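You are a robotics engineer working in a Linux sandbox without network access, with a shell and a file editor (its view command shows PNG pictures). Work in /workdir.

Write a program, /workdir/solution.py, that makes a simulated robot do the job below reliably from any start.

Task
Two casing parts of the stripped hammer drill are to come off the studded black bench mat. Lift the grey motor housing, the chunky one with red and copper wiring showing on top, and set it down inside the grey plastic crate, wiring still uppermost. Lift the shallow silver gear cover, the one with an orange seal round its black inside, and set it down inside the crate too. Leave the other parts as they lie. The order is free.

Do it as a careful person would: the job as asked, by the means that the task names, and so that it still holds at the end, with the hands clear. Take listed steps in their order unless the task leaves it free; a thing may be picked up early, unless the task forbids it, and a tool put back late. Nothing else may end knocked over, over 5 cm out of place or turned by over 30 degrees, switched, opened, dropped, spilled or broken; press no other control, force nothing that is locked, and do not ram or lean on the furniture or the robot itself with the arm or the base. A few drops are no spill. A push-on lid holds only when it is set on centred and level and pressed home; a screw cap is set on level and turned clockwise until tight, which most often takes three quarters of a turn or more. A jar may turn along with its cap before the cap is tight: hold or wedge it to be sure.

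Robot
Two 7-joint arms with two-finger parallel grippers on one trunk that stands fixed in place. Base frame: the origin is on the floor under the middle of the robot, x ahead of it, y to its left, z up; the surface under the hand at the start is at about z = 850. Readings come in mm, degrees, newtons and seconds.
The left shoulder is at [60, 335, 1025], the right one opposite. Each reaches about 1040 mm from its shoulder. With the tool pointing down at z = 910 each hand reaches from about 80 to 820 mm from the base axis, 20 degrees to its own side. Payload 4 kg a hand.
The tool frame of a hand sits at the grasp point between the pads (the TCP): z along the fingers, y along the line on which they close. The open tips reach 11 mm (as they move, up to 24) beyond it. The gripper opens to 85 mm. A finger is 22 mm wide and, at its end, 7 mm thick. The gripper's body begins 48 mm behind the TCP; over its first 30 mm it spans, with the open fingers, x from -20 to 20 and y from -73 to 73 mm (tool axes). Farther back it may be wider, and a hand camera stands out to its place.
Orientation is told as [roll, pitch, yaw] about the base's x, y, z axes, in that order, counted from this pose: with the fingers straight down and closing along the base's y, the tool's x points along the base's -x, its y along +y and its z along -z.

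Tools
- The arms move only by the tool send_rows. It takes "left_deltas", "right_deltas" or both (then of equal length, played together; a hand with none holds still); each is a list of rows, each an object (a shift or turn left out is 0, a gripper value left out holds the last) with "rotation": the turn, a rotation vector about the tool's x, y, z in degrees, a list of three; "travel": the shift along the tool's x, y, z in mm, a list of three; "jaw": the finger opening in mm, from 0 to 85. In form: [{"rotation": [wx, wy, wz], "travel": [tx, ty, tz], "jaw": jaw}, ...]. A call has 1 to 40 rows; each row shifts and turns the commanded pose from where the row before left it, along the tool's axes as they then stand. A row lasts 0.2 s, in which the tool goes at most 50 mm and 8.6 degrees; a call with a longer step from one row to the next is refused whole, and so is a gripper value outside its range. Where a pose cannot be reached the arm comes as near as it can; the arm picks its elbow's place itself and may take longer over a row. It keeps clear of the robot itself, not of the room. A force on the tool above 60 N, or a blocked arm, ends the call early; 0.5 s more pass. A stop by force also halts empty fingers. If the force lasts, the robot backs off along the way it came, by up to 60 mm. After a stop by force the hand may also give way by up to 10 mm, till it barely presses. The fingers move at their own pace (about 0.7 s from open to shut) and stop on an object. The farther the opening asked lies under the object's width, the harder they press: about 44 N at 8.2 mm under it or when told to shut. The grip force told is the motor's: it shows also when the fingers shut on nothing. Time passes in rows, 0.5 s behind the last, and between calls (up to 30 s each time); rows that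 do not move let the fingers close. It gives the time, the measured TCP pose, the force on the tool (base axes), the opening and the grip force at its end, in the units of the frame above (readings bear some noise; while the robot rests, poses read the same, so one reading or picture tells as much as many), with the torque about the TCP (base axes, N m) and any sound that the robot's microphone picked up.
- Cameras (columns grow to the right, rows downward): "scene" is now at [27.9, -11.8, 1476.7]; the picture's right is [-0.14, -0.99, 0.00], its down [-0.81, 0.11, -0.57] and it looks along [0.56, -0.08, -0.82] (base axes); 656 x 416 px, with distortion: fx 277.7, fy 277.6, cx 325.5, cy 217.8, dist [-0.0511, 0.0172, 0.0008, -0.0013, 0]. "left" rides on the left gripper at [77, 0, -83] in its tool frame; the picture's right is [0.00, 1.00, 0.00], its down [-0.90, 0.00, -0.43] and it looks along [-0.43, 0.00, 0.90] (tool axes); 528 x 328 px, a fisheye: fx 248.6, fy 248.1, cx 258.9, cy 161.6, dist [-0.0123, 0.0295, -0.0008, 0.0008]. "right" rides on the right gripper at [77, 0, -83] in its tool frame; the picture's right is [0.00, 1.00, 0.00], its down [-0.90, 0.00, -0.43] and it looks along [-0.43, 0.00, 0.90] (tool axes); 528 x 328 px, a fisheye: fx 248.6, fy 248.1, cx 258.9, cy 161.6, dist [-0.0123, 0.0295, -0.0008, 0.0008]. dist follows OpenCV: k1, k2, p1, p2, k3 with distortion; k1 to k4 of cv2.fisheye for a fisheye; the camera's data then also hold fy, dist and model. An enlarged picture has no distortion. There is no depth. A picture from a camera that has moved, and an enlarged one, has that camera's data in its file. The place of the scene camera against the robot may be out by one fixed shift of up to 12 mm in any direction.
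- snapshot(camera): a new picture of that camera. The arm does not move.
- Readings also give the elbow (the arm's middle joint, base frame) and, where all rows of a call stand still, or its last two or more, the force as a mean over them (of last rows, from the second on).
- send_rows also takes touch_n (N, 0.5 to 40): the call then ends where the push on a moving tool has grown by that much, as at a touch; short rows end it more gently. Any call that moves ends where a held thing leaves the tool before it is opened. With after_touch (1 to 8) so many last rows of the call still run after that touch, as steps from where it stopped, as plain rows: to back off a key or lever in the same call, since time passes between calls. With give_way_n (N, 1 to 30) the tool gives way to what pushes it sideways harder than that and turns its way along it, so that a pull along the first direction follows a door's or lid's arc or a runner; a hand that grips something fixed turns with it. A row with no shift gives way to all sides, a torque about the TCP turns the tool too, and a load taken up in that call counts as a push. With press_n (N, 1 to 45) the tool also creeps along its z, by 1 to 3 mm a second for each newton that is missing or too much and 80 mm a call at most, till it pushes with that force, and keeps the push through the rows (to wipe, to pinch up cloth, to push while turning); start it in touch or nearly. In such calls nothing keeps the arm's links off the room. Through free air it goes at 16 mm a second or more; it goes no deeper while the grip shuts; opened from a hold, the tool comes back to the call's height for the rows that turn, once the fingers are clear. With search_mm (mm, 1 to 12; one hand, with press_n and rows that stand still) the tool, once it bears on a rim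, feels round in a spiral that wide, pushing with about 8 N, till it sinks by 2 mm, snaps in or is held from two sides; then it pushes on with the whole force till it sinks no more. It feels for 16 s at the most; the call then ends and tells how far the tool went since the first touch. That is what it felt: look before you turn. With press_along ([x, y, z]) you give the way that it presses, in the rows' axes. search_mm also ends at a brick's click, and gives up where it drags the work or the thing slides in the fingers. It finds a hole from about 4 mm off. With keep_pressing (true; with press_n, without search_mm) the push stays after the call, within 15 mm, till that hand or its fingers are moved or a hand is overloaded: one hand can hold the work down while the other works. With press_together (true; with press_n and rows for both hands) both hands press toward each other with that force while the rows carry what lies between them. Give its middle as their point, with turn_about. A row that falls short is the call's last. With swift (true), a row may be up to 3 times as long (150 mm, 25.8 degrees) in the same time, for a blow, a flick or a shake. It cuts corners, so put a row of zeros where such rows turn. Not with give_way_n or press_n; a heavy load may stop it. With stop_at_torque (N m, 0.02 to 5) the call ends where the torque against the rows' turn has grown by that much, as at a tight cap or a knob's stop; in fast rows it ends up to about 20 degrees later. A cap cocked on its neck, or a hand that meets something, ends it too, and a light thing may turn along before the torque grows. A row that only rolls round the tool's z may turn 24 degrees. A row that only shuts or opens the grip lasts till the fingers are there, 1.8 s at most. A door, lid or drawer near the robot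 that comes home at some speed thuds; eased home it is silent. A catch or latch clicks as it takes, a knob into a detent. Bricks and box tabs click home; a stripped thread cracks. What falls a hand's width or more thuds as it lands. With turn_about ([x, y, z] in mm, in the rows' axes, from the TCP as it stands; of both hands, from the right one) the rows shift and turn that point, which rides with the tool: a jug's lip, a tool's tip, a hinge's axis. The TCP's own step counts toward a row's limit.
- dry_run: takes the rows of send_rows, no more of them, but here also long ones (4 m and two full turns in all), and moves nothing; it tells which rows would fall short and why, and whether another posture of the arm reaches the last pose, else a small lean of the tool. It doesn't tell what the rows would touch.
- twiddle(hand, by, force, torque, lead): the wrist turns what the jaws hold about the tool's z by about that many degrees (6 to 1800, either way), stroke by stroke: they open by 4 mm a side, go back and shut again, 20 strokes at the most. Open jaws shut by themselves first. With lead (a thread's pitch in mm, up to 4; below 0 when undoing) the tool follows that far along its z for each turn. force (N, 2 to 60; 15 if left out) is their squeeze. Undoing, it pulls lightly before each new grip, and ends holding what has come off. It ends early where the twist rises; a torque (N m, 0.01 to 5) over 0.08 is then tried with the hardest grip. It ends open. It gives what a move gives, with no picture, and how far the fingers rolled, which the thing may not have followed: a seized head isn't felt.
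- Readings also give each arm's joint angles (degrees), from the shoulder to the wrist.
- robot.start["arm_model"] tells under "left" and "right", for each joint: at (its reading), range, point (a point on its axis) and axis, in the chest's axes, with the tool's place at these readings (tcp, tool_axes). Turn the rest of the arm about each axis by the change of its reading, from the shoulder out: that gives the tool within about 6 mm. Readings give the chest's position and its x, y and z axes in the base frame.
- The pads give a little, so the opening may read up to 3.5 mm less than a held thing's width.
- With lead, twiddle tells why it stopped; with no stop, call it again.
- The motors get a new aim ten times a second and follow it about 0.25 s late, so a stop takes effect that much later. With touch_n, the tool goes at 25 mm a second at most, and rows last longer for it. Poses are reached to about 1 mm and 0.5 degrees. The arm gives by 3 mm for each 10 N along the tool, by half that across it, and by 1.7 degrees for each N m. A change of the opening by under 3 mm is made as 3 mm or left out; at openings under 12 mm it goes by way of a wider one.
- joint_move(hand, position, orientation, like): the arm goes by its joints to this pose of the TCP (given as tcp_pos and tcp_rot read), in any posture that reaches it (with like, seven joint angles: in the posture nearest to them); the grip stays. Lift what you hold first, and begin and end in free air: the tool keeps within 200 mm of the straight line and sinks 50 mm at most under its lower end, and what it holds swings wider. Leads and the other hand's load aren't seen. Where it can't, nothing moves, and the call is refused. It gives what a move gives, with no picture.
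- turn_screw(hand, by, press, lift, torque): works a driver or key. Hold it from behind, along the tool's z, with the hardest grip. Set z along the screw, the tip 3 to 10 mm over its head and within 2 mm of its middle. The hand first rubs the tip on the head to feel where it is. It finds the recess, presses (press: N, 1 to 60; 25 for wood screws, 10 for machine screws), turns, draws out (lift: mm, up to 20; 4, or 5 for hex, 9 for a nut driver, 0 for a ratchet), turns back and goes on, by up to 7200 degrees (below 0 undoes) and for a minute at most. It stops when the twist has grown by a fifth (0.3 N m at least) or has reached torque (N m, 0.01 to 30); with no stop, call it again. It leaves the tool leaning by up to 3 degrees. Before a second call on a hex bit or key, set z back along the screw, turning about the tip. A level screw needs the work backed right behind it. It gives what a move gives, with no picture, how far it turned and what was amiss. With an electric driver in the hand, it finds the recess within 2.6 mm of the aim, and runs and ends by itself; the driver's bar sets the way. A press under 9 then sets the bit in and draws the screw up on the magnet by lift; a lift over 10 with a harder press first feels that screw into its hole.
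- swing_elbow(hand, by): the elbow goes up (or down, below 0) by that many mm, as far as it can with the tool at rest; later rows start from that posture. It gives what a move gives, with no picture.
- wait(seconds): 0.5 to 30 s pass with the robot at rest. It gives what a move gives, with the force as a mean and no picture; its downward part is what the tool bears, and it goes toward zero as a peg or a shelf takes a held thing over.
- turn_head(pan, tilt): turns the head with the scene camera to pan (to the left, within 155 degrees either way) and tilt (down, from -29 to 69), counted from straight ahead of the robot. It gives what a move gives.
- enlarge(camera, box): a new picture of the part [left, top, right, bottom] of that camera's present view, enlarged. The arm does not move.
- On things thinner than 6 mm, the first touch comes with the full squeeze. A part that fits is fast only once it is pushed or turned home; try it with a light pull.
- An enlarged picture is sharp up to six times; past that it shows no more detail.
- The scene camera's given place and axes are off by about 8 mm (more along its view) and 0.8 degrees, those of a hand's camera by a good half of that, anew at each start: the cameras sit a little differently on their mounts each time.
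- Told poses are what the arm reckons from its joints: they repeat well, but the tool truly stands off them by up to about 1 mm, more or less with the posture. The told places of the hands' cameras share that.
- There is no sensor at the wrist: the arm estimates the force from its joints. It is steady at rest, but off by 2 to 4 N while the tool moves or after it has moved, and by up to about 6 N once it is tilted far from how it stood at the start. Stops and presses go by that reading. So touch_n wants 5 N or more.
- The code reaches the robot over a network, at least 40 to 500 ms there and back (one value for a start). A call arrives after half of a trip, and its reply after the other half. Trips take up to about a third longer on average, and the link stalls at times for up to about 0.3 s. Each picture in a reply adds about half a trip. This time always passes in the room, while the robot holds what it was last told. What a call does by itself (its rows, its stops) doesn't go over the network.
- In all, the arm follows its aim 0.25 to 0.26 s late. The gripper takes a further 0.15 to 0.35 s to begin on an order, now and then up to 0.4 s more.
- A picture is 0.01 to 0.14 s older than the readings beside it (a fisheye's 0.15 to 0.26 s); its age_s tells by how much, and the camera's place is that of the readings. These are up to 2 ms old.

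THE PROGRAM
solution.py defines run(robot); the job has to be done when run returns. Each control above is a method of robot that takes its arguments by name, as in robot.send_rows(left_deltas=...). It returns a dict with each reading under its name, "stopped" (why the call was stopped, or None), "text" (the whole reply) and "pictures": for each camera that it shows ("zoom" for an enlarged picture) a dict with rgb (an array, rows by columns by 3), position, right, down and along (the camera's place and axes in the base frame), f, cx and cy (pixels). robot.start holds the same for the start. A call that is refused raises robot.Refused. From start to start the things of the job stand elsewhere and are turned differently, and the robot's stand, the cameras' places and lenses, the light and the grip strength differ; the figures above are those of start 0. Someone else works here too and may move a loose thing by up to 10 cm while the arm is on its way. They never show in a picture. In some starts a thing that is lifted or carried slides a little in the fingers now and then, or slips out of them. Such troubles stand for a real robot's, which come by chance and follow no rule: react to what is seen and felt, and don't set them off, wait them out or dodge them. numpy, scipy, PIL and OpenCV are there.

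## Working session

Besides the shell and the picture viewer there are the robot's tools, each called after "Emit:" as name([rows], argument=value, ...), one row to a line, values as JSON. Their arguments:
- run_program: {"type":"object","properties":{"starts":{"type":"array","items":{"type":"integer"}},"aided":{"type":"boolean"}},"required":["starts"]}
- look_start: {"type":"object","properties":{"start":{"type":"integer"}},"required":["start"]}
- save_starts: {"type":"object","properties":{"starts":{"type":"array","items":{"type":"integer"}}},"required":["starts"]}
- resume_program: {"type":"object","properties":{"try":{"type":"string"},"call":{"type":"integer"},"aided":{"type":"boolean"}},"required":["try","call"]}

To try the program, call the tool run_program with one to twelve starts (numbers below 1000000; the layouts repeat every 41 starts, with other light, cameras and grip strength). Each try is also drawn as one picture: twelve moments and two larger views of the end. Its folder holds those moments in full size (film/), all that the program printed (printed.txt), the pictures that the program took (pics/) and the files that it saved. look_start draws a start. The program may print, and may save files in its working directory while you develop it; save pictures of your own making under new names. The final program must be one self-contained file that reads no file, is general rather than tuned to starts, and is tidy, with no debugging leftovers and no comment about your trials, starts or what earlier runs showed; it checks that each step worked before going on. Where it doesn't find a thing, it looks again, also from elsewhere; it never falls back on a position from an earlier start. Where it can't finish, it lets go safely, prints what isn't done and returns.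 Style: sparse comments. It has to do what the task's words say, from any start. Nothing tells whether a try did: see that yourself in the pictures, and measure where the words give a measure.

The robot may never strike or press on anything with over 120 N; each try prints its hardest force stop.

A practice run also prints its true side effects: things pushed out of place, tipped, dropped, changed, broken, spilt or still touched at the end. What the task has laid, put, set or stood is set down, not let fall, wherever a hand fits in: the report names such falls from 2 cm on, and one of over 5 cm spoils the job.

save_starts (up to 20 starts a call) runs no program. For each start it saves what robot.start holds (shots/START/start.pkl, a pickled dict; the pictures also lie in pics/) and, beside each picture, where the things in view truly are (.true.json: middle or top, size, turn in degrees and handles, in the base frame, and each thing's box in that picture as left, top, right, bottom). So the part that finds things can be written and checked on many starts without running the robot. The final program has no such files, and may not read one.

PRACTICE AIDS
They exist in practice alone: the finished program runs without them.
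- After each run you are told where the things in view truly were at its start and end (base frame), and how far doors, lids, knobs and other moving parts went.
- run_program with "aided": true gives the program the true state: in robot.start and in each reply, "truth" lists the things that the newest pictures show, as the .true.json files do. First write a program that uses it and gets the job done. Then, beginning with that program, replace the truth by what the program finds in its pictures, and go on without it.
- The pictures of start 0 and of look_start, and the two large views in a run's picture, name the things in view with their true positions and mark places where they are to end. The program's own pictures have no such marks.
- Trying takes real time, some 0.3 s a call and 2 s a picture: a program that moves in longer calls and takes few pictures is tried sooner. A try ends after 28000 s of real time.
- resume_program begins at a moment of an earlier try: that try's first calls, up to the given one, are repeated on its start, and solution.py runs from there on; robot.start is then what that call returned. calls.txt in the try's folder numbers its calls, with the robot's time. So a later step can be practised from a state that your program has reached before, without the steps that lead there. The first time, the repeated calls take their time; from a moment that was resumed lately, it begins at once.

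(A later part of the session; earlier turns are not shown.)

View /workdir/v/a.png

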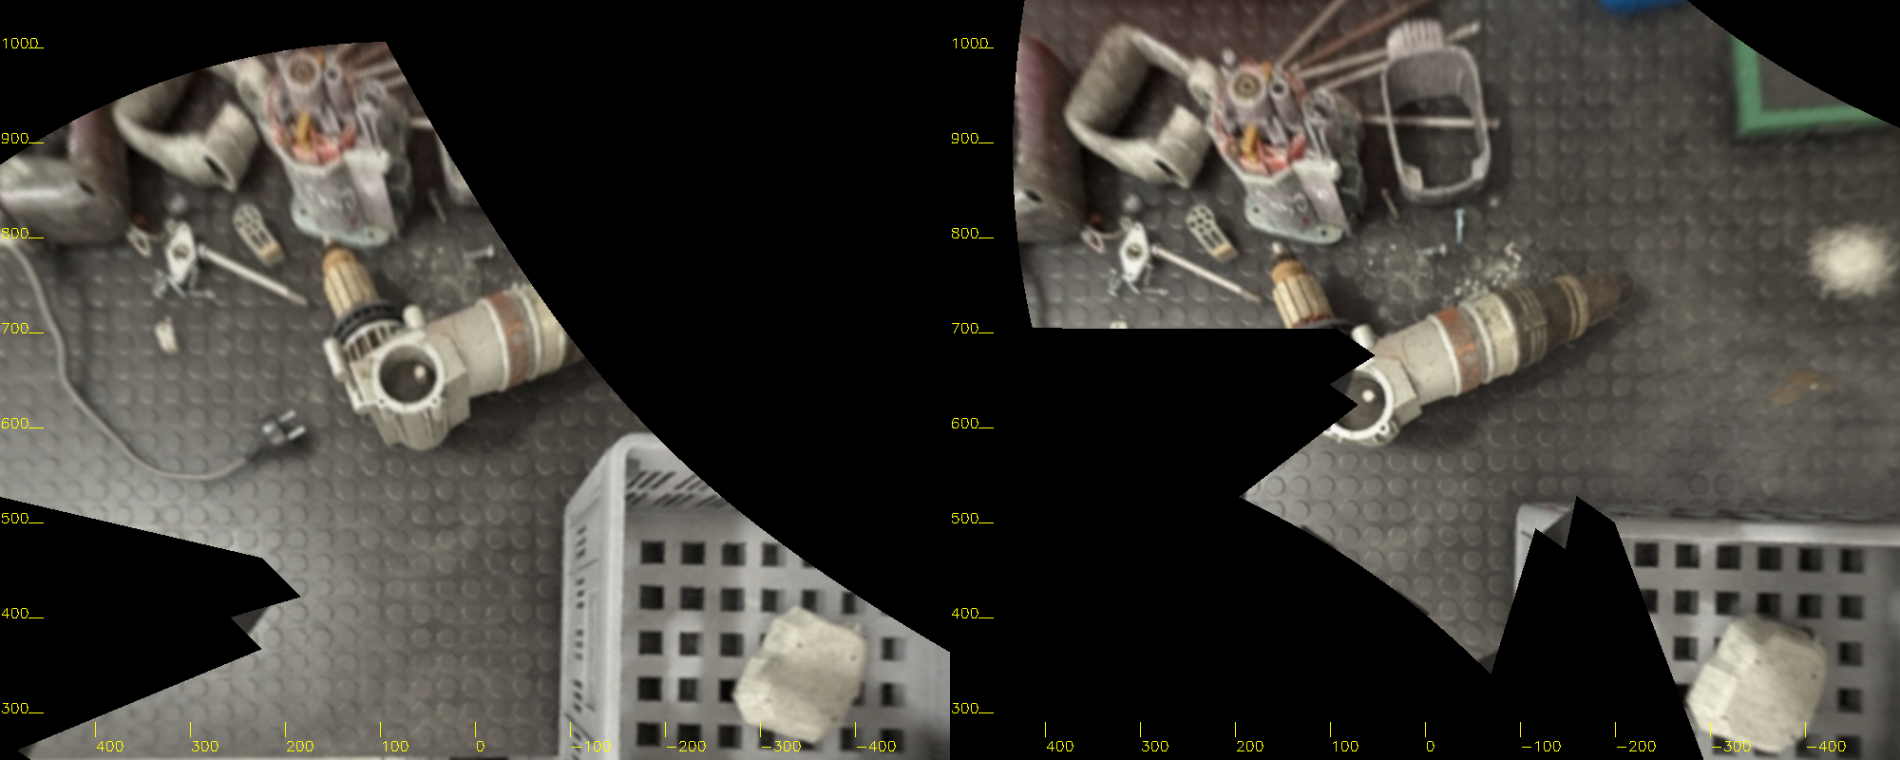

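```bash
cd /workdir && cat mk.sh && wc -l src/*.py && cat src/a_head.py src/c_see.py
```

```text
cd /workdir/src; cat a_head.py c_see.py b_arm.py d_plan.py e_rig.py > ../m.py
if [ "$1" = final ]; then cp ../m.py ../solution.py; else cat ../m.py f_dbg.py > ../solution.py; fi
  100 src/a_head.py
  107 src/b_arm.py
  236 src/c_see.py
  171 src/d_plan.py
  450 src/e_rig.py
   48 src/f_dbg.py
   35 src/f_exp.py
 1147 total
"""Move the gear cover and the motor housing from the bench mat into the crate."""
from collections import namedtuple

import cv2
import numpy as np
from scipy.spatial.transform import Rotation

MAT_Z = 850.0
UP = np.array([0.0, 0.0, 1.0])
FINGERS_DOWN = np.diag([-1.0, 1.0, -1.0])
OUTWARD = {"left": 1, "right": -1}


class Trouble(Exception):
    """A step did not work out."""


class Lost(Exception):
    """A part cannot be found."""


# ---------------------------------------------------------------- geometry

def unit(v):
    return v / np.linalg.norm(v, axis=-1, keepdims=True)


def wrap(deg):
    return (deg + 180) % 360 - 180


def bearing(v):
    return np.degrees(np.arctan2(v[..., 1], v[..., 0]))


def rot_z(deg):
    c, s = np.cos(np.radians(deg)), np.sin(np.radians(deg))
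    o = np.zeros_like(c)
    return np.stack([c, -s, o, s, c, o, o, o, o + 1], -1).reshape(o.shape + (3, 3))


def rot_y(deg):
    c, s = np.cos(np.radians(deg)), np.sin(np.radians(deg))
    o = np.zeros_like(c)
    return np.stack([c, o, s, o, o + 1, o, -s, o, c], -1).reshape(o.shape + (3, 3))


def rot_vec(deg):
    return Rotation.from_rotvec(deg, degrees=True).as_matrix()


def turned(axes, v):
    return (axes @ np.asarray(v, float)[..., None])[..., 0]


def leaning(azimuth, tilt):
    """Tool axes with the fingers tilted from straight down toward azimuth, camera on top."""
    return rot_z(azimuth) @ rot_y(180.0 - tilt) @ rot_z(180.0)


class Pose(namedtuple("Pose", "pos axes")):
    """A place and orientation, or a stack of them."""

    def carry(self, points):
        return points @ self.axes.swapaxes(-1, -2) + self.pos[..., None, :]

    def local(self, points):
        return (points - self.pos) @ self.axes

    def then(self, inner):
        return Pose(self.pos + turned(self.axes, inner.pos), self.axes @ inner.axes)

    def inverse(self):
        back = self.axes.swapaxes(-1, -2)
        return Pose(-turned(back, self.pos), back)

    def shifted(self, by):
        return Pose(self.pos + by, self.axes)

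    def pick(self, index):
        return Pose(self.pos[index], self.axes[index])

    @property
    def yaw(self):
        return bearing(self.axes[..., 0])

    @property
    def tilt(self):
        return np.degrees(np.arccos(np.clip(self.axes[..., 2, 2], -1, 1)))


def on_mat(pose):
    return Pose(np.array([*pose.pos[:2], MAT_Z]), rot_z(pose.yaw))


def apart(first, second, radius):
    """About how far points at this radius differ between two poses."""
    turn = Rotation.from_matrix(first.axes.T @ second.axes).magnitude()
    return np.linalg.norm(first.pos - second.pos) + radius * turn


# ---------------------------------------------------------------- what the things look like

MAT, DARK, GREY, LIGHT = (62, 60, 58), (36, 34, 34), (118, 112, 110), (182, 178, 168)
RED, ORANGE, BRASS, BRONZE = (195, 115, 105), (205, 92, 76), (185, 140, 75), (122, 110, 80)


class Model:
    """A thing's top view, painted with colour and height; pitch is mm per cell."""

    def __init__(self, half, pitch, least_match, strokes):
        self.pitch, self.least_match, fine = pitch, least_match, 4
        self.middle = round(half / pitch)
        size = 2 * self.middle + 1
        colour = np.zeros((size * fine, size * fine, 3), np.uint8)
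        height = np.zeros(colour.shape[:2], np.uint8)
        for paint, z, width, *points in strokes:
            cells = np.int32(16 * ((np.array(points) / pitch + self.middle + 0.5) * fine - 0.5))
            for canvas, value in ((colour, paint), (height, z)):
                if width:
                    cv2.polylines(canvas, [np.vstack([cells, cells[-1:]])], False, value,
                                  round(width / pitch * fine), shift=4)
                else:
                    cv2.fillPoly(canvas, [cells], value, shift=4)
        self.colour = cv2.resize(np.float32(colour), (size, size), interpolation=cv2.INTER_AREA)
        cells = height.reshape(size, fine, size, fine)
        self.height, self.painted = np.float32(cells.max((1, 3))), cells.min((1, 3)) > 0
        y, x = (np.mgrid[:size, :size] - self.middle) * pitch
        self.points = np.dstack([x, y, self.height])

    def visible(self, eye):
        """The cells that the thing itself does not hide from an eye given in its own frame."""
        seen, ray = self.painted.copy(), eye - self.points
        for rise in np.linspace(0, np.ptp(self.height[self.painted]), 25)[1:]:
            cell = np.float32((self.points + ray * rise / ray[..., 2:])[..., :2] / self.pitch + self.middle)
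            seen &= cv2.remap(self.height, cell, None, cv2.INTER_NEAREST) < self.height + rise + 2 * self.pitch
        return seen


def closed(*points):
    return (*points, points[0])


def box(x, y, half_x, half_y):
    return [(x + i * half_x, y + j * half_y) for i, j in ((-1, -1), (1, -1), (1, 1), (-1, 1))]


def discs(centre, z, *rings):
    return [(paint, z, 2 * radius, centre) for paint, radius in rings]


CRATE_OUTER, CRATE_INNER = np.array([200.0, 150.0]), np.array([181.0, 131.0])
CRATE_HEIGHT, CRATE_FLOOR = 170, 12
CRATE_MODEL = Model(270, 3.0, 0.5, [
    (MAT, CRATE_HEIGHT, 0, *box(0, 0, 215, 165)), (LIGHT, CRATE_HEIGHT, 0, *box(0, 0, 200, 150)),
    (GREY, CRATE_HEIGHT, 0, *box(0, 0, 190, 140)), (GREY, CRATE_FLOOR, 0, *box(0, 0, *CRATE_INNER)),
    *((DARK, CRATE_FLOOR, 0, *box(42.4 * (i - 3.5), 48 * (j - 2), 12, 12.5)) for i in range(8) for j in range(5))])

COVER_RIM = closed((-60, 35), (-52, 37.6), (-40, 47.8), (-5, 48), (7, 53), (49, 54.2), (69.4, 30), (60, -36),
                   (33, -54.8), (0, -54.6), (-35, -50.5), (-55, -42), (-63, -20), (-60, 0))
COVER_SEAL = closed((-5.4, 40), (36, 36.6), (45.6, 32.6), (53.2, 23.4), (54.4, 8), (52, -13), (45.6, -33.2),
                    (27, -42.6), (-13.6, -43), (-20.6, -40.4), (-28, -29.8), (-37.6, -27.4), (-42, -20),
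                    (-41, -9), (-34, 5.6), (-13, 36.8))
COVER_MODEL = Model(84, 1.0, 0.5, [
    (MAT, 26, 0, *COVER_RIM), (MAT, 26, 20, *COVER_RIM), ((140, 133, 121), 18, 0, *COVER_RIM),
    (LIGHT, 26, 2.5, *COVER_RIM), (DARK, 18, 0, *COVER_SEAL), (LIGHT, 26, 6, *COVER_SEAL),
    *(d for at in ((-21.6, 38.4), (50.4, 45), (-33.4, -33.8)) for d in discs(at, 26, (LIGHT, 5.5), (MAT, 2.8))),
    (ORANGE, 26, 2.3, *COVER_SEAL)])

HOUSING_RIM = ((7, 51), (-19, 59.4), (-45, 48.6), (-60, 25), (-62, 1), (-49, -26), (-32, -44), (-6, -48), (10, -38))
HOUSING_MODEL = Model(76, 1.0, 0.38, [
    (MAT, 59, 10, *HOUSING_RIM), (DARK, 59, 0, *HOUSING_RIM, (58, -42), (50, -8), (58, 20), (30, 36)),
    (LIGHT, 59, 2.5, *HOUSING_RIM), (LIGHT, 59, 8, (18, -34), (51, -35)), (DARK, 59, 2.5, (19, -33), (36, -35)),
    (DARK, 59, 4, (47, -34.5)), (LIGHT, 67, 2, (29, -2), (40, -30)),
    (RED, 67, 6.5, (-44, 39.4), (-51, 27), (-54.4, 12), (-53.6, -2), (-48, -18), (-28, -17)),
    (RED, 67, 5, (23.5, -13), (6, -31.6), (-9, -38), (-28, -35)), (RED, 67, 5, (6, -29), (-10, -24), (-9, -37)),
    (RED, 67, 4.7, (24.5, 15), (22, 30.8), (10, 43)), (RED, 67, 0, (-30, 51), (-22, 54), (-12, 44), (-27, 44)),
    (GREY, 72, 0, (-47, 18), (-39, 28), (-30, 18), (-30, -3), (-38, -14), (-47, 0)),
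    (GREY, 72, 0, (0, 28), (10, 34), (19, 24), (21, 8), (27, -10), (12, -5), (12, -21), (3, -25), (-4, -12)),
    (BRASS, 72, 8, (-16.5, -15), (-19.2, -35)), (BRASS, 72, 7, (-5, 48), (-6.6, 39)),
    *discs((41.5, 8.3), 72, (LIGHT, 14.3), (MAT, 12.3), (LIGHT, 7), (DARK, 5)),
    *(d for at in ((-35, -28.5), (10, 43)) for d in discs(at, 72, (BRONZE, 6), (RED, 2))),
    *(d for at in ((-47.4, -18), (6, -31.6), (22, 30.8)) for d in discs(at, 72, (RED, 5.8), (LIGHT, 3.6), (GREY, 1.6))),
    *(d for at in ((-41.2, -0.8), (-32, 39.6), (9.5, 26)) for d in discs(at, 82, (LIGHT, 4.5), (DARK, 2))),
    *discs((12.7, 7), 87, (LIGHT, 8), (DARK, 5.8)),
    *discs((-14, 9), 87, (LIGHT, 16.5), (BRONZE, 13.3), ((82, 70, 50), 10.5), (BRONZE, 6.3), (DARK, 3.4))])


# ---------------------------------------------------------------- seeing

class View:
    """A picture with its camera's pose; for a hand camera also the hand that shows in it."""

    def __init__(self, picture, offset=(0, 0, 0), tool=None, opening=None):
        self.picture, self.tool, self.opening = picture, tool, opening
        self.rgb = np.float32(picture["rgb"])
        axes = np.column_stack([picture[k] for k in ("right", "down", "along")])
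        self.eye = Pose(picture["position"] + axes @ offset, axes)

    def project(self, points):
        lens = self.picture
        x, y, z = np.moveaxis(self.eye.local(points), -1, 0)
        k = lens.get("dist")
        if lens.get("model") == "fisheye":
            r = np.hypot(x, y) + 1e-9
            angle = np.arctan2(r, z)
            gain = angle * np.polyval([*k[::-1], 1], np.minimum(angle, 1.3) ** 2) / r
            u, v = x * gain, y * gain
        else:
            u, v = x / np.maximum(z, 1), y / np.maximum(z, 1)
            if k is not None:
                r2 = np.minimum(u * u + v * v, 3)
                gain = np.polyval([k[4], k[1], k[0], 1], r2)
                u, v = (u * gain + 2 * k[2] * u * v + k[3] * (r2 + 2 * u * u),
                        v * gain + 2 * k[3] * u * v + k[2] * (r2 + 2 * v * v))
        return np.float32(np.stack([lens["f"] * u + lens["cx"], lens.get("fy", lens["f"]) * v + lens["cy"]], -1))

    def sample(self, points):
        return cv2.remap(self.rgb, self.project(points), None, cv2.INTER_LINEAR, borderMode=cv2.BORDER_REPLICATE)

    def shows(self, points):
        """Which points lie in the picture and are not behind the fingers."""
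        pixels = self.project(points)
        seen = ((pixels > 2) & (pixels < np.array(self.rgb.shape[1::-1]) - 3)).all(-1)
        if self.tool is not None:
            seen &= unit(self.eye.local(points))[..., 2] > 0.53
            eye = self.tool.local(self.eye.pos)
            ray = self.tool.local(points) - eye
            for x in (11, -11):
                part = (x - eye[0]) / np.minimum(ray[..., 0], -1e-6)
                y, z = abs(eye[1] + part * ray[..., 1]), eye[2] + part * ray[..., 2]
                behind_tip = tip_reach(self.opening) + 3 - z
                seen &= ~((part < 1) & (behind_tip > 0) & (y > self.opening / 2 - 3)
                          & (y < self.opening / 2 + 12 + 0.5 * behind_tip))
        return seen


def contrast(rgb, mask, blur):
    """Local brightness and redness contrast, which light and colour cast hardly change."""
    def smooth(sigma):
        both = cv2.GaussianBlur(np.dstack([plain * weight, weight]), (0, 0), sigma)
        return both[..., :2] / (both[..., 2:] + 1e-4)

    level = rgb.mean(-1) + 25
    plain = np.dstack([np.log(level), 3 * (rgb[..., 0] - rgb[..., 1]) / level])
    weight = np.float32(mask)[..., None]
    return np.tanh(4 * (smooth(blur) - smooth(3 * blur + 2))) * weight


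RESTING, LEVEL, HELD = [0, 1, 5], [0, 1, 2, 5], [0, 1, 2, 3, 4, 5]


def refine(model, view, pose, free):
    """Match (up to 1) and pose of the model's best fit; free lists the axes that may change."""
    pivot = Pose(model.height[model.painted].mean() * UP, np.eye(3))
    axes = np.diag([model.pitch] * 3 + [np.degrees(2 / model.middle)] * 3)[free]

    def moved(by):
        return pose.then(pivot).then(Pose(by[:3], rot_vec(by[3:]))).then(pivot.inverse())

    def misfit(at):
        return unit(contrast(view.sample(at.carry(model.points)), mask, blur)[mask].ravel() + 1e-9) - wanted

    pixel = np.linalg.norm(view.eye.pos - pose.pos) / view.picture["f"] / model.pitch
    for blur in np.hypot((3, 1.5, 0.7), 0.5 * pixel):
        mask = model.visible(pose.local(view.eye.pos)) & view.shows(pose.carry(model.points))
        if mask.sum() < 0.15 * model.painted.sum():
            return 0.0, pose
        wanted = unit(contrast(model.colour, mask, blur)[mask].ravel())
        error, probes = misfit(pose), 0.3 * blur * axes
        for _ in range(8):
            slopes = np.column_stack([misfit(moved(p)) - misfit(moved(-p)) for p in probes]) / 2
            step = -np.linalg.lstsq(slopes, error, rcond=None)[0]
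            tries = [(misfit(moved(k * step @ probes)), k) for k in (1, 2.5)] + [(error, 0)]
            error, k = min(tries, key=lambda t: t[0] @ t[0])
            pose = moved(k * step @ probes)
            if k * abs(step).max() < 0.1:
                break
    return float(1 - error @ error / 2), pose


def search(model, view, centre, half):
    """The likeliest poses of a thing that rests at the height of centre, within half of it."""
    pitch, blur = 2 * model.pitch, 1.2
    cells, pad = round(half / pitch), model.middle // 2
    y, x = np.mgrid[-cells - pad:cells + pad + 1, -cells - pad:cells + pad + 1] * pitch
    wanted = contrast(model.colour, model.painted, 2 * blur)
    layers = []
    for z in np.unique(model.height[model.painted]):
        points = np.dstack([x, y, np.full_like(x, z)]) + centre
        mask = model.painted & (model.height == z)
        layers.append((contrast(view.sample(points), view.shows(points), blur),
                       np.dstack([wanted * mask[..., None], np.float32(mask)])))
    yaws, scores = np.arange(0.0, 360, 8), []
    for yaw in yaws:
        back = 2 * rot_z(-yaw)[:2, :2]
        warp = np.column_stack([back, model.middle - back @ [pad, pad]])
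        product, energy, total = 0, 0, 0
        for seen, layer in layers:
            layer = cv2.warpAffine(layer, warp, (2 * pad + 1,) * 2, flags=cv2.INTER_LINEAR | cv2.WARP_INVERSE_MAP)
            product += cv2.matchTemplate(seen, layer[..., :2].copy(), cv2.TM_CCORR)
            energy += cv2.matchTemplate((seen ** 2).sum(-1), layer[..., 2].copy(), cv2.TM_CCORR)
            total += (layer[..., :2] ** 2).sum()
        scores.append(product / np.sqrt(total * (energy + 0.05 * total)))
    scores, found = np.array(scores), []
    for _ in range(6):
        k, row, column = np.unravel_index(scores.argmax(), scores.shape)
        found.append(Pose(centre + [(column - cells) * pitch, (row - cells) * pitch, 0], rot_z(yaws[k])))
        scores[abs(wrap(yaws - yaws[k])) < 30, max(row - 4, 0):row + 5, max(column - 4, 0):column + 5] = -1
    return found


def recognise(model, view, centre, half, expected=None):
    """The pose of a thing that stands upright near centre, or None."""
    def best(guesses):
        fits = [refine(model, view, guess, LEVEL) for guess in guesses]
        return max([fit for fit in fits if abs(fit[1].pos[2] - centre[2]) < 35],
                   key=lambda fit: fit[0], default=(0, None))

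    match, pose = best([] if expected is None else [expected])
    if match < model.least_match + 0.1:
        match, pose = best(search(model, view, centre, half) + ([] if pose is None else [pose]))
    return pose if match >= model.least_match else None


def bare_patches(view):
    """Places on the mat, with the distance from each to the nearest thing that lies there."""
    y, x = np.mgrid[-500:500:4.0, 100:800:4.0]
    points = np.dstack([x, y, np.full_like(x, MAT_Z)])
    rgb, seen = view.sample(points), view.shows(points)
    level = cv2.GaussianBlur(rgb.mean(-1), (0, 0), 2)
    busy = ~seen | (abs(contrast(rgb, seen, 1.5)).max(-1) > 0.43) | (level > 1.8 * np.percentile(level[seen], 40))
    _, blobs, stats, _ = cv2.connectedComponentsWithStats(np.uint8(busy))
    bare = ~busy | (stats[blobs, cv2.CC_STAT_AREA] < 7)
    room = 4 * cv2.distanceTransform(np.uint8(np.pad(bare, 1)), cv2.DIST_L2, 5)[1:-1, 1:-1]
    return points[::5, ::5].reshape(-1, 3), room[::5, ::5].ravel()
```

```bash
cd /workdir && cat src/b_arm.py src/d_plan.py
```

```text
# ---------------------------------------------------------------- arm model

SHOULDER_TORQUE = 33.6


def tip_reach(opening):
    """How far the fingertips stand beyond the TCP; they swing forward as they close."""
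    return 11 + 0.92 * (np.sqrt(57.15 ** 2 - (opening / 2 - 4.9) ** 2) - 43.04)


def finger_corner(opening):
    """Midway between the fingertips' corners that come lowest when the tool leans."""
    return np.array([-11, 0, tip_reach(opening)])


def hand_spheres(opening):
    """Spheres (x, y, z, radius) in the tool frame that cover hand, camera and wrist."""
    half, tip = opening / 2, tip_reach(opening)
    sided = [(0, half + 4, tip - 8, 12), (0, half + 10, tip - 30, 15),
             (0, half / 2 + 31, -45, 20), (0, half / 2 + 31, -68, 20),
             (0, 20, -70, 24), (55, 28, -158, 24)]
    middle = [(0, 0, z, 48) for z in range(-115, -320, -38)]
    middle += [(80, 0, -96, 25), (50, 0, -115, 22)]
    return np.array(sided + [(x, -y, z, r) for x, y, z, r in sided] + middle, float)


class Arm:
    """Shoulder-elbow-wrist model of one arm; swivel is the elbow's angle from straight up."""

    def __init__(self, start, hand):
        self.name = hand
        model = start["arm_model"][hand]
        points = np.array(model["point"])
        self.shoulder = np.append(points[0, :2], points[1, 2]) + start["chest position"]
        self.upper = np.linalg.norm(points[3] - points[1])
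        self.fore = np.linalg.norm(points[5] - points[3])
        self.hand = np.linalg.norm(model["tcp"] - points[5])
        k = round(model["axis"][0][2])
        self.signs = np.array([k, 1, -k, 1, -k, 1, -k])
        self.limits = np.array(model["range"])
        self.mount = np.eye(3)
        self.mount = self.forward(np.array(model["at"]))[2].axes.T @ np.array(model["tool_axes"]).T

    def forward(self, joints):
        q = np.moveaxis(joints * self.signs, -1, 0)
        upper = rot_z(q[0]) @ rot_y(q[1])
        fore = upper @ rot_z(q[2]) @ rot_y(q[3])
        hand = fore @ rot_z(q[4]) @ rot_y(q[5]) @ rot_z(q[6])
        elbow = self.shoulder + self.upper * upper[..., 2]
        wrist = elbow + self.fore * fore[..., 2]
        return elbow, wrist, Pose(wrist + self.hand * hand[..., 2], hand @ self.mount)

    def spare_reach(self, tool):
        wrist = tool.pos - self.hand * tool.axes[..., 2]
        return self.upper + self.fore - np.linalg.norm(wrist - self.shoulder, axis=-1)

    def inverse(self, tool, swivel=0.0):
        def polar(frame, v):
            v = turned(frame.swapaxes(-1, -2), v)
            return bearing(v), np.degrees(np.arccos(np.clip(v[..., 2], -1, 1)))

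        span = tool.pos - self.hand * tool.axes[..., 2] - self.shoulder
        length = np.linalg.norm(span, axis=-1, keepdims=True)
        along = (self.upper ** 2 - self.fore ** 2 + length ** 2) / (2 * length)
        out = np.sqrt(np.maximum(self.upper ** 2 - along ** 2, 1))
        side = unit(np.cross(UP, span))
        angle = np.radians(swivel)[..., None]
        upper = unit(along * unit(span) + out * (np.cos(angle) * np.cross(unit(span), side)
                                                 + np.sin(angle) * side))
        q1, q2 = polar(np.eye(3), upper)
        backward = abs(wrap(q1 - bearing(span))) > 100
        q1, q2 = wrap(q1 + 180 * backward), np.where(backward, -q2, q2)
        frame = rot_z(q1) @ rot_y(q2)
        q3, q4 = polar(frame, unit(span - self.upper * upper))
        frame = frame @ rot_z(q3) @ rot_y(q4)
        q5, q6 = polar(frame, tool.axes[..., 2])
        q7, _ = polar(frame @ rot_z(q5) @ rot_y(q6), (tool.axes @ self.mount.T)[..., 0])
        return np.stack([q1, q2, q3, q4, q5, q6, q7], -1) * self.signs

    def shoulder_torque(self, joints, weight):
        elbow, wrist, tool = self.forward(joints)
        moment = (20.5 * unit(elbow - self.shoulder) + 9.2 * unit(wrist - elbow) + 3.1 * tool.axes[..., 2]
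                  + weight * (tool.pos - self.shoulder) / 1000)
        return (moment * rot_z(joints[..., 0] * self.signs[0])[..., 0]).sum(-1)

    def ease(self, tool, joints, crate, weight):
        """Margin of a posture to reach, joint limits, strength and the room (about mm)."""
        elbow, wrist, _ = self.forward(joints)
        to_limit = np.minimum(joints - self.limits[:, 0], self.limits[:, 1] - joints).min(-1)
        upper = np.stack([self.shoulder + t * (elbow - self.shoulder) for t in np.linspace(0.16, 1, 15)], -2)
        fore = np.stack([elbow + t * (wrist - elbow) for t in np.linspace(0.1, 1, 8)], -2)
        links = np.concatenate([upper, fore], -2)
        room = np.minimum(links[..., 2] - CLUTTER_Z, wall_distance(crate, links))
        head = np.linalg.norm(links[..., :2], axis=-1).min(-1) - 190
        return np.minimum.reduce([2 * self.spare_reach(tool), 2 * (to_limit - 3),
                                  2 * (joints[..., 5] - 12), room.min(-1) - 48, head,
                                  8 * (SHOULDER_TORQUE - self.shoulder_torque(joints, weight))])

    def best_posture(self, tools, crate, weight=0.0):
        """Swivel and margin that best suit a short run of tool poses (or stacks of them)."""
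        swivels = np.array([0.0, -12, 12, -25, 25, -40, 40, -50, 50, -60, 60])
        margins = np.array([np.min([self.ease(t, self.inverse(t, s), crate, weight) for t in tools], 0)
                            for s in swivels])
        best = (np.minimum(margins, 40).T - 0.2 * abs(swivels)).T.argmax(0)
        return swivels[best], np.take_along_axis(margins, best[None], 0)[0]



# ---------------------------------------------------------------- the parts and their grips

Grip = namedtuple("Grip", "middle along skew lead width opening floor cost")
Part = namedtuple("Part", "name model hull grips weight sag")


def cover_grips(tilt):
    """On the seal's slanting wall. Jaws set askew only turn the cover, to bring that wall in line."""
    lead = 0.29 * tilt - 13
    for back in (0, 180):
        yield Grip((-29.5, 14.2), 56 + back, 0, lead, 5.5, 22, 17, 0)
        for skew in (-35, -20, 20, 35):
            yield Grip((-30.5, 12.7), 56 + back, skew, lead, 5.5, 27, 17, 10 + 0.2 * abs(skew))
        yield Grip((60, 0), 85 + back, 35, lead, 15, 46, 17, 45)
        yield Grip((22, 45), -2 + back, -35, lead, 18, 48, 17, 45)


def housing_grips(tilt):
    """Across the bearing boss and the tube beside it, passing the screw post behind the left finger."""
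    yield Grip((-4.8, 8.6), 84 - 0.35 * max(tilt - 30, 0), 0, min(0.23 * tilt - 7, 0.5), 52.5, 60, 71, 0)


def prism(height, *outline):
    return np.array([(x, y, z) for x, y in outline for z in (0, height)], float)


COVER = Part("gear cover", COVER_MODEL, prism(
    28, (-72, -25), (-56, -43), (-35, -53), (0, -57), (33, -56), (61, -36), (70, 30), (49, 55), (7, 54),
    (-41, 49), (-61, 36)), cover_grips, 2.5, 7.5)
HOUSING = Part("motor housing", HOUSING_MODEL, prism(
    70, (-73, 11), (-58, -42), (-50, -51), (30, -72), (52, -58), (72, -15), (71, 42), (55, 64), (35, 73),
    (-20, 60), (-46, 50), (-66, 26)), housing_grips, 10.5, 4.5)


def grip_pose(grip, tilt, opening, height):
    """Tool pose in the part's frame, with the fingers' lowest corners at this height."""
    azimuth = grip.along + grip.skew
    axes = leaning(azimuth, tilt)
    corner = np.array([*grip.middle, height]) + grip.lead * rot_z(azimuth)[:, 0]
    return Pose(corner - axes @ finger_corner(opening), axes)


# ---------------------------------------------------------------- planning

CLUTTER_Z = MAT_Z + 100
COMPASS = rot_z(np.arange(0.0, 360, 15))[..., 0]
Pick = namedtuple("Pick", "arm grip tilt swivel score")
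Spot = namedtuple("Spot", "tool above swivel margin")


def wall_distance(crate, points):
    local = crate.local(points)
    inside = (CRATE_INNER - abs(local[..., :2])).min(-1)
    outside = np.linalg.norm(np.maximum(abs(local[..., :2]) - CRATE_OUTER, 0), axis=-1)
    return np.hypot(np.maximum(np.maximum(inside, outside), 0), np.maximum(local[..., 2] - CRATE_HEIGHT, 0))


def hand_clearance(tool, opening, crate):
    spheres = hand_spheres(opening)
    return (wall_distance(crate, tool.carry(spheres[:, :3])) - spheres[:, 3]).min(-1)


def backed_off(tool, distance):
    return tool.shifted(-distance * tool.axes[..., 2])


def raised(tool, load, height):
    """The tool moved up or down till the lowest point of its load is at this height."""
    return tool.shifted((height - tool.carry(load)[..., 2].min(-1))[..., None] * UP)


def within_reach(arm, tool, spare=6):
    """The tool pose, drawn toward the shoulder as far as the arm's length demands."""
    inward = unit((arm.shoulder - tool.pos + arm.hand * tool.axes[:, 2]) * [1, 1, 0])
    steps = np.arange(0.0, 300, 2)[:, None] * inward
    return tool.shifted(steps[np.argmax(arm.spare_reach(tool.shifted(steps)) >= spare)])


def askew(arm, tool):
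    """How far the tool is turned from facing away from the shoulder."""
    return wrap(bearing(tool.axes[..., 0] + tool.axes[..., 2]) - bearing(tool.pos - arm.shoulder))


def plan_picks(arm, part, pose, crate):
    """Ways in which this arm can take the part, best first."""
    grips, tilts = zip(*[(grip, tilt) for tilt in np.arange(10.0, 56, 2) for grip in part.grips(tilt)])
    local = [grip_pose(g, t, g.width, g.floor) for g, t in zip(grips, tilts)]
    tool = pose.then(Pose(*map(np.array, zip(*local))))
    run = [tool, tool.shifted(30 * UP), backed_off(tool.shifted(30 * UP), 70)]
    swivel, margin = arm.best_posture(run, crate, part.weight)
    margin = np.minimum.reduce([margin] + [hand_clearance(t, 60, crate) for t in run])
    picks = [Pick(arm, g, t, s, min(m, 24) - 0.8 * max(t - 22, 0) - 0.2 * t - 0.1 * abs(s) - g.cost)
             for g, t, s, m in zip(grips, tilts, swivel, margin) if m > 2]
    return sorted(picks, key=lambda pick: -pick.score)


def gaps(first, second):
    """Gaps between two sets of convex outlines (or stacks of them)."""
    return ((second @ COMPASS.T).min(-2) - (first @ COMPASS.T).max(-2)).max(-1)


def crate_places(crate):
    x, y, yaw = (a.ravel() for a in np.meshgrid(np.arange(-120.0, 121, 10), np.arange(-70.0, 71, 10),
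                                                np.arange(0.0, 360, 10)))
    return crate.then(Pose(np.stack([x, y, np.full_like(x, CRATE_FLOOR)], -1), rot_z(yaw)))


def crate_room(crate, outlines, taken):
    """Room round these outlines in the crate, beside what is taken or else leaving room for the other part."""
    local = crate.local(outlines)
    room = (CRATE_INNER - abs(local[..., :2]).max(-2)).min(-1)
    if taken is not None:
        return np.minimum(room, gaps(local, taken))
    radius, margin = 80, 28
    corners = box(0, 0, *(CRATE_INNER - radius - margin))
    left_free = np.max([gaps(local, radius * COMPASS + [x, y, 0]) for x, y in corners], 0)
    return np.minimum(room, left_free)


def plan_spot(arm, hold, rests, room, height, crate, liking=0.0):
    """The best of these resting poses for the held part, reached from this height; room has their margins."""
    tool = rests.then(hold.level.inverse())
    turn = askew(arm, tool)
    keep = np.flatnonzero((room > 2) & (abs(turn) < 125) & (arm.spare_reach(tool) > 3))
    way = np.linalg.norm(tool.pos - hold.home.pos, axis=-1) + abs(turn - askew(arm, hold.home))
    liking = (liking - 0.03 * abs(turn) - 0.025 * way)[keep]
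    tool = tool.pick(keep)
    margin = np.minimum(room[keep], hand_clearance(tool, hold.grip.opening, crate))
    keep = np.argsort(-np.minimum(margin, 30) - liking)[:2500]
    if not len(keep):
        return Spot(None, None, 0, -99)
    tool, above = tool.pick(keep), raised(tool.pick(keep), hold.load, height)
    swivel, ease = arm.best_posture([tool, above], crate, hold.part.weight)
    margin = np.minimum(margin[keep], ease)
    best = np.argmax(np.minimum(margin, 30) + liking[keep] - 0.05 * abs(swivel))
    return Spot(tool.pick(best), above.pick(best), swivel[best], margin[best])


def plan_route(arm, joints, goal, swivel, crate, opening, hold):
    """Joint postures that lead to the goal over the bench's clutter and past the crate."""
    start = arm.forward(joints)[2]
    ends = [t.pos - arm.shoulder for t in (start, goal)]
    turn = [bearing(e) for e in ends]
    radius = [np.hypot(*e[:2]) for e in ends]
    skew = [askew(arm, t) for t in (start, goal)]
    tilt = [180 - t.tilt for t in (start, goal)]
    weight, load = (0, finger_corner(opening)[None]) if hold is None else (hold.part.weight, hold.load)
    options = []
    for legs, rise in ((1, 0), (2, 0), (2, 40), (3, 0), (3, 40), (3, 80), (4, 0), (4, 60), (4, 110), (5, 170)):
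        stops = [joints]
        for t in np.arange(1, legs) / legs:
            a, r, s, k, z = (v[0] + t * (v[1] - v[0]) for v in (turn, radius, skew, tilt, [e[2] for e in ends]))
            tool = within_reach(arm, Pose(arm.shoulder + rot_z(a) @ [r, 0, z + rise], leaning(a + s, k)), 15)
            stops.append(arm.inverse(tool, arm.best_posture([tool], crate, weight)[0]))
        stops.append(arm.inverse(goal, swivel))
        path = np.concatenate([np.linspace(a, b, 12) for a, b in zip(stops, stops[1:])])
        tools = arm.forward(path)[2]
        carried = tools.carry(load)
        room = np.minimum.reduce([
            carried[..., 2].min(-1) - CLUTTER_Z + 15, wall_distance(crate, carried).min(-1),
            hand_clearance(tools, opening, crate), arm.ease(tools, path, crate, weight) + 10,
            50 - 4 * abs(180 - tools.tilt - np.linspace(*tilt, len(path))) * (hold is not None)])
        options.append((room.min() - min(20, room[0] - 3, room[-1] - 3), stops[1:]))
        if options[-1][0] >= 0:
            break
    shortfall, stops = max(options, key=lambda option: option[0])
    if shortfall < -14:
        raise Trouble("there is no clear way for the arm")
    return stops
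```

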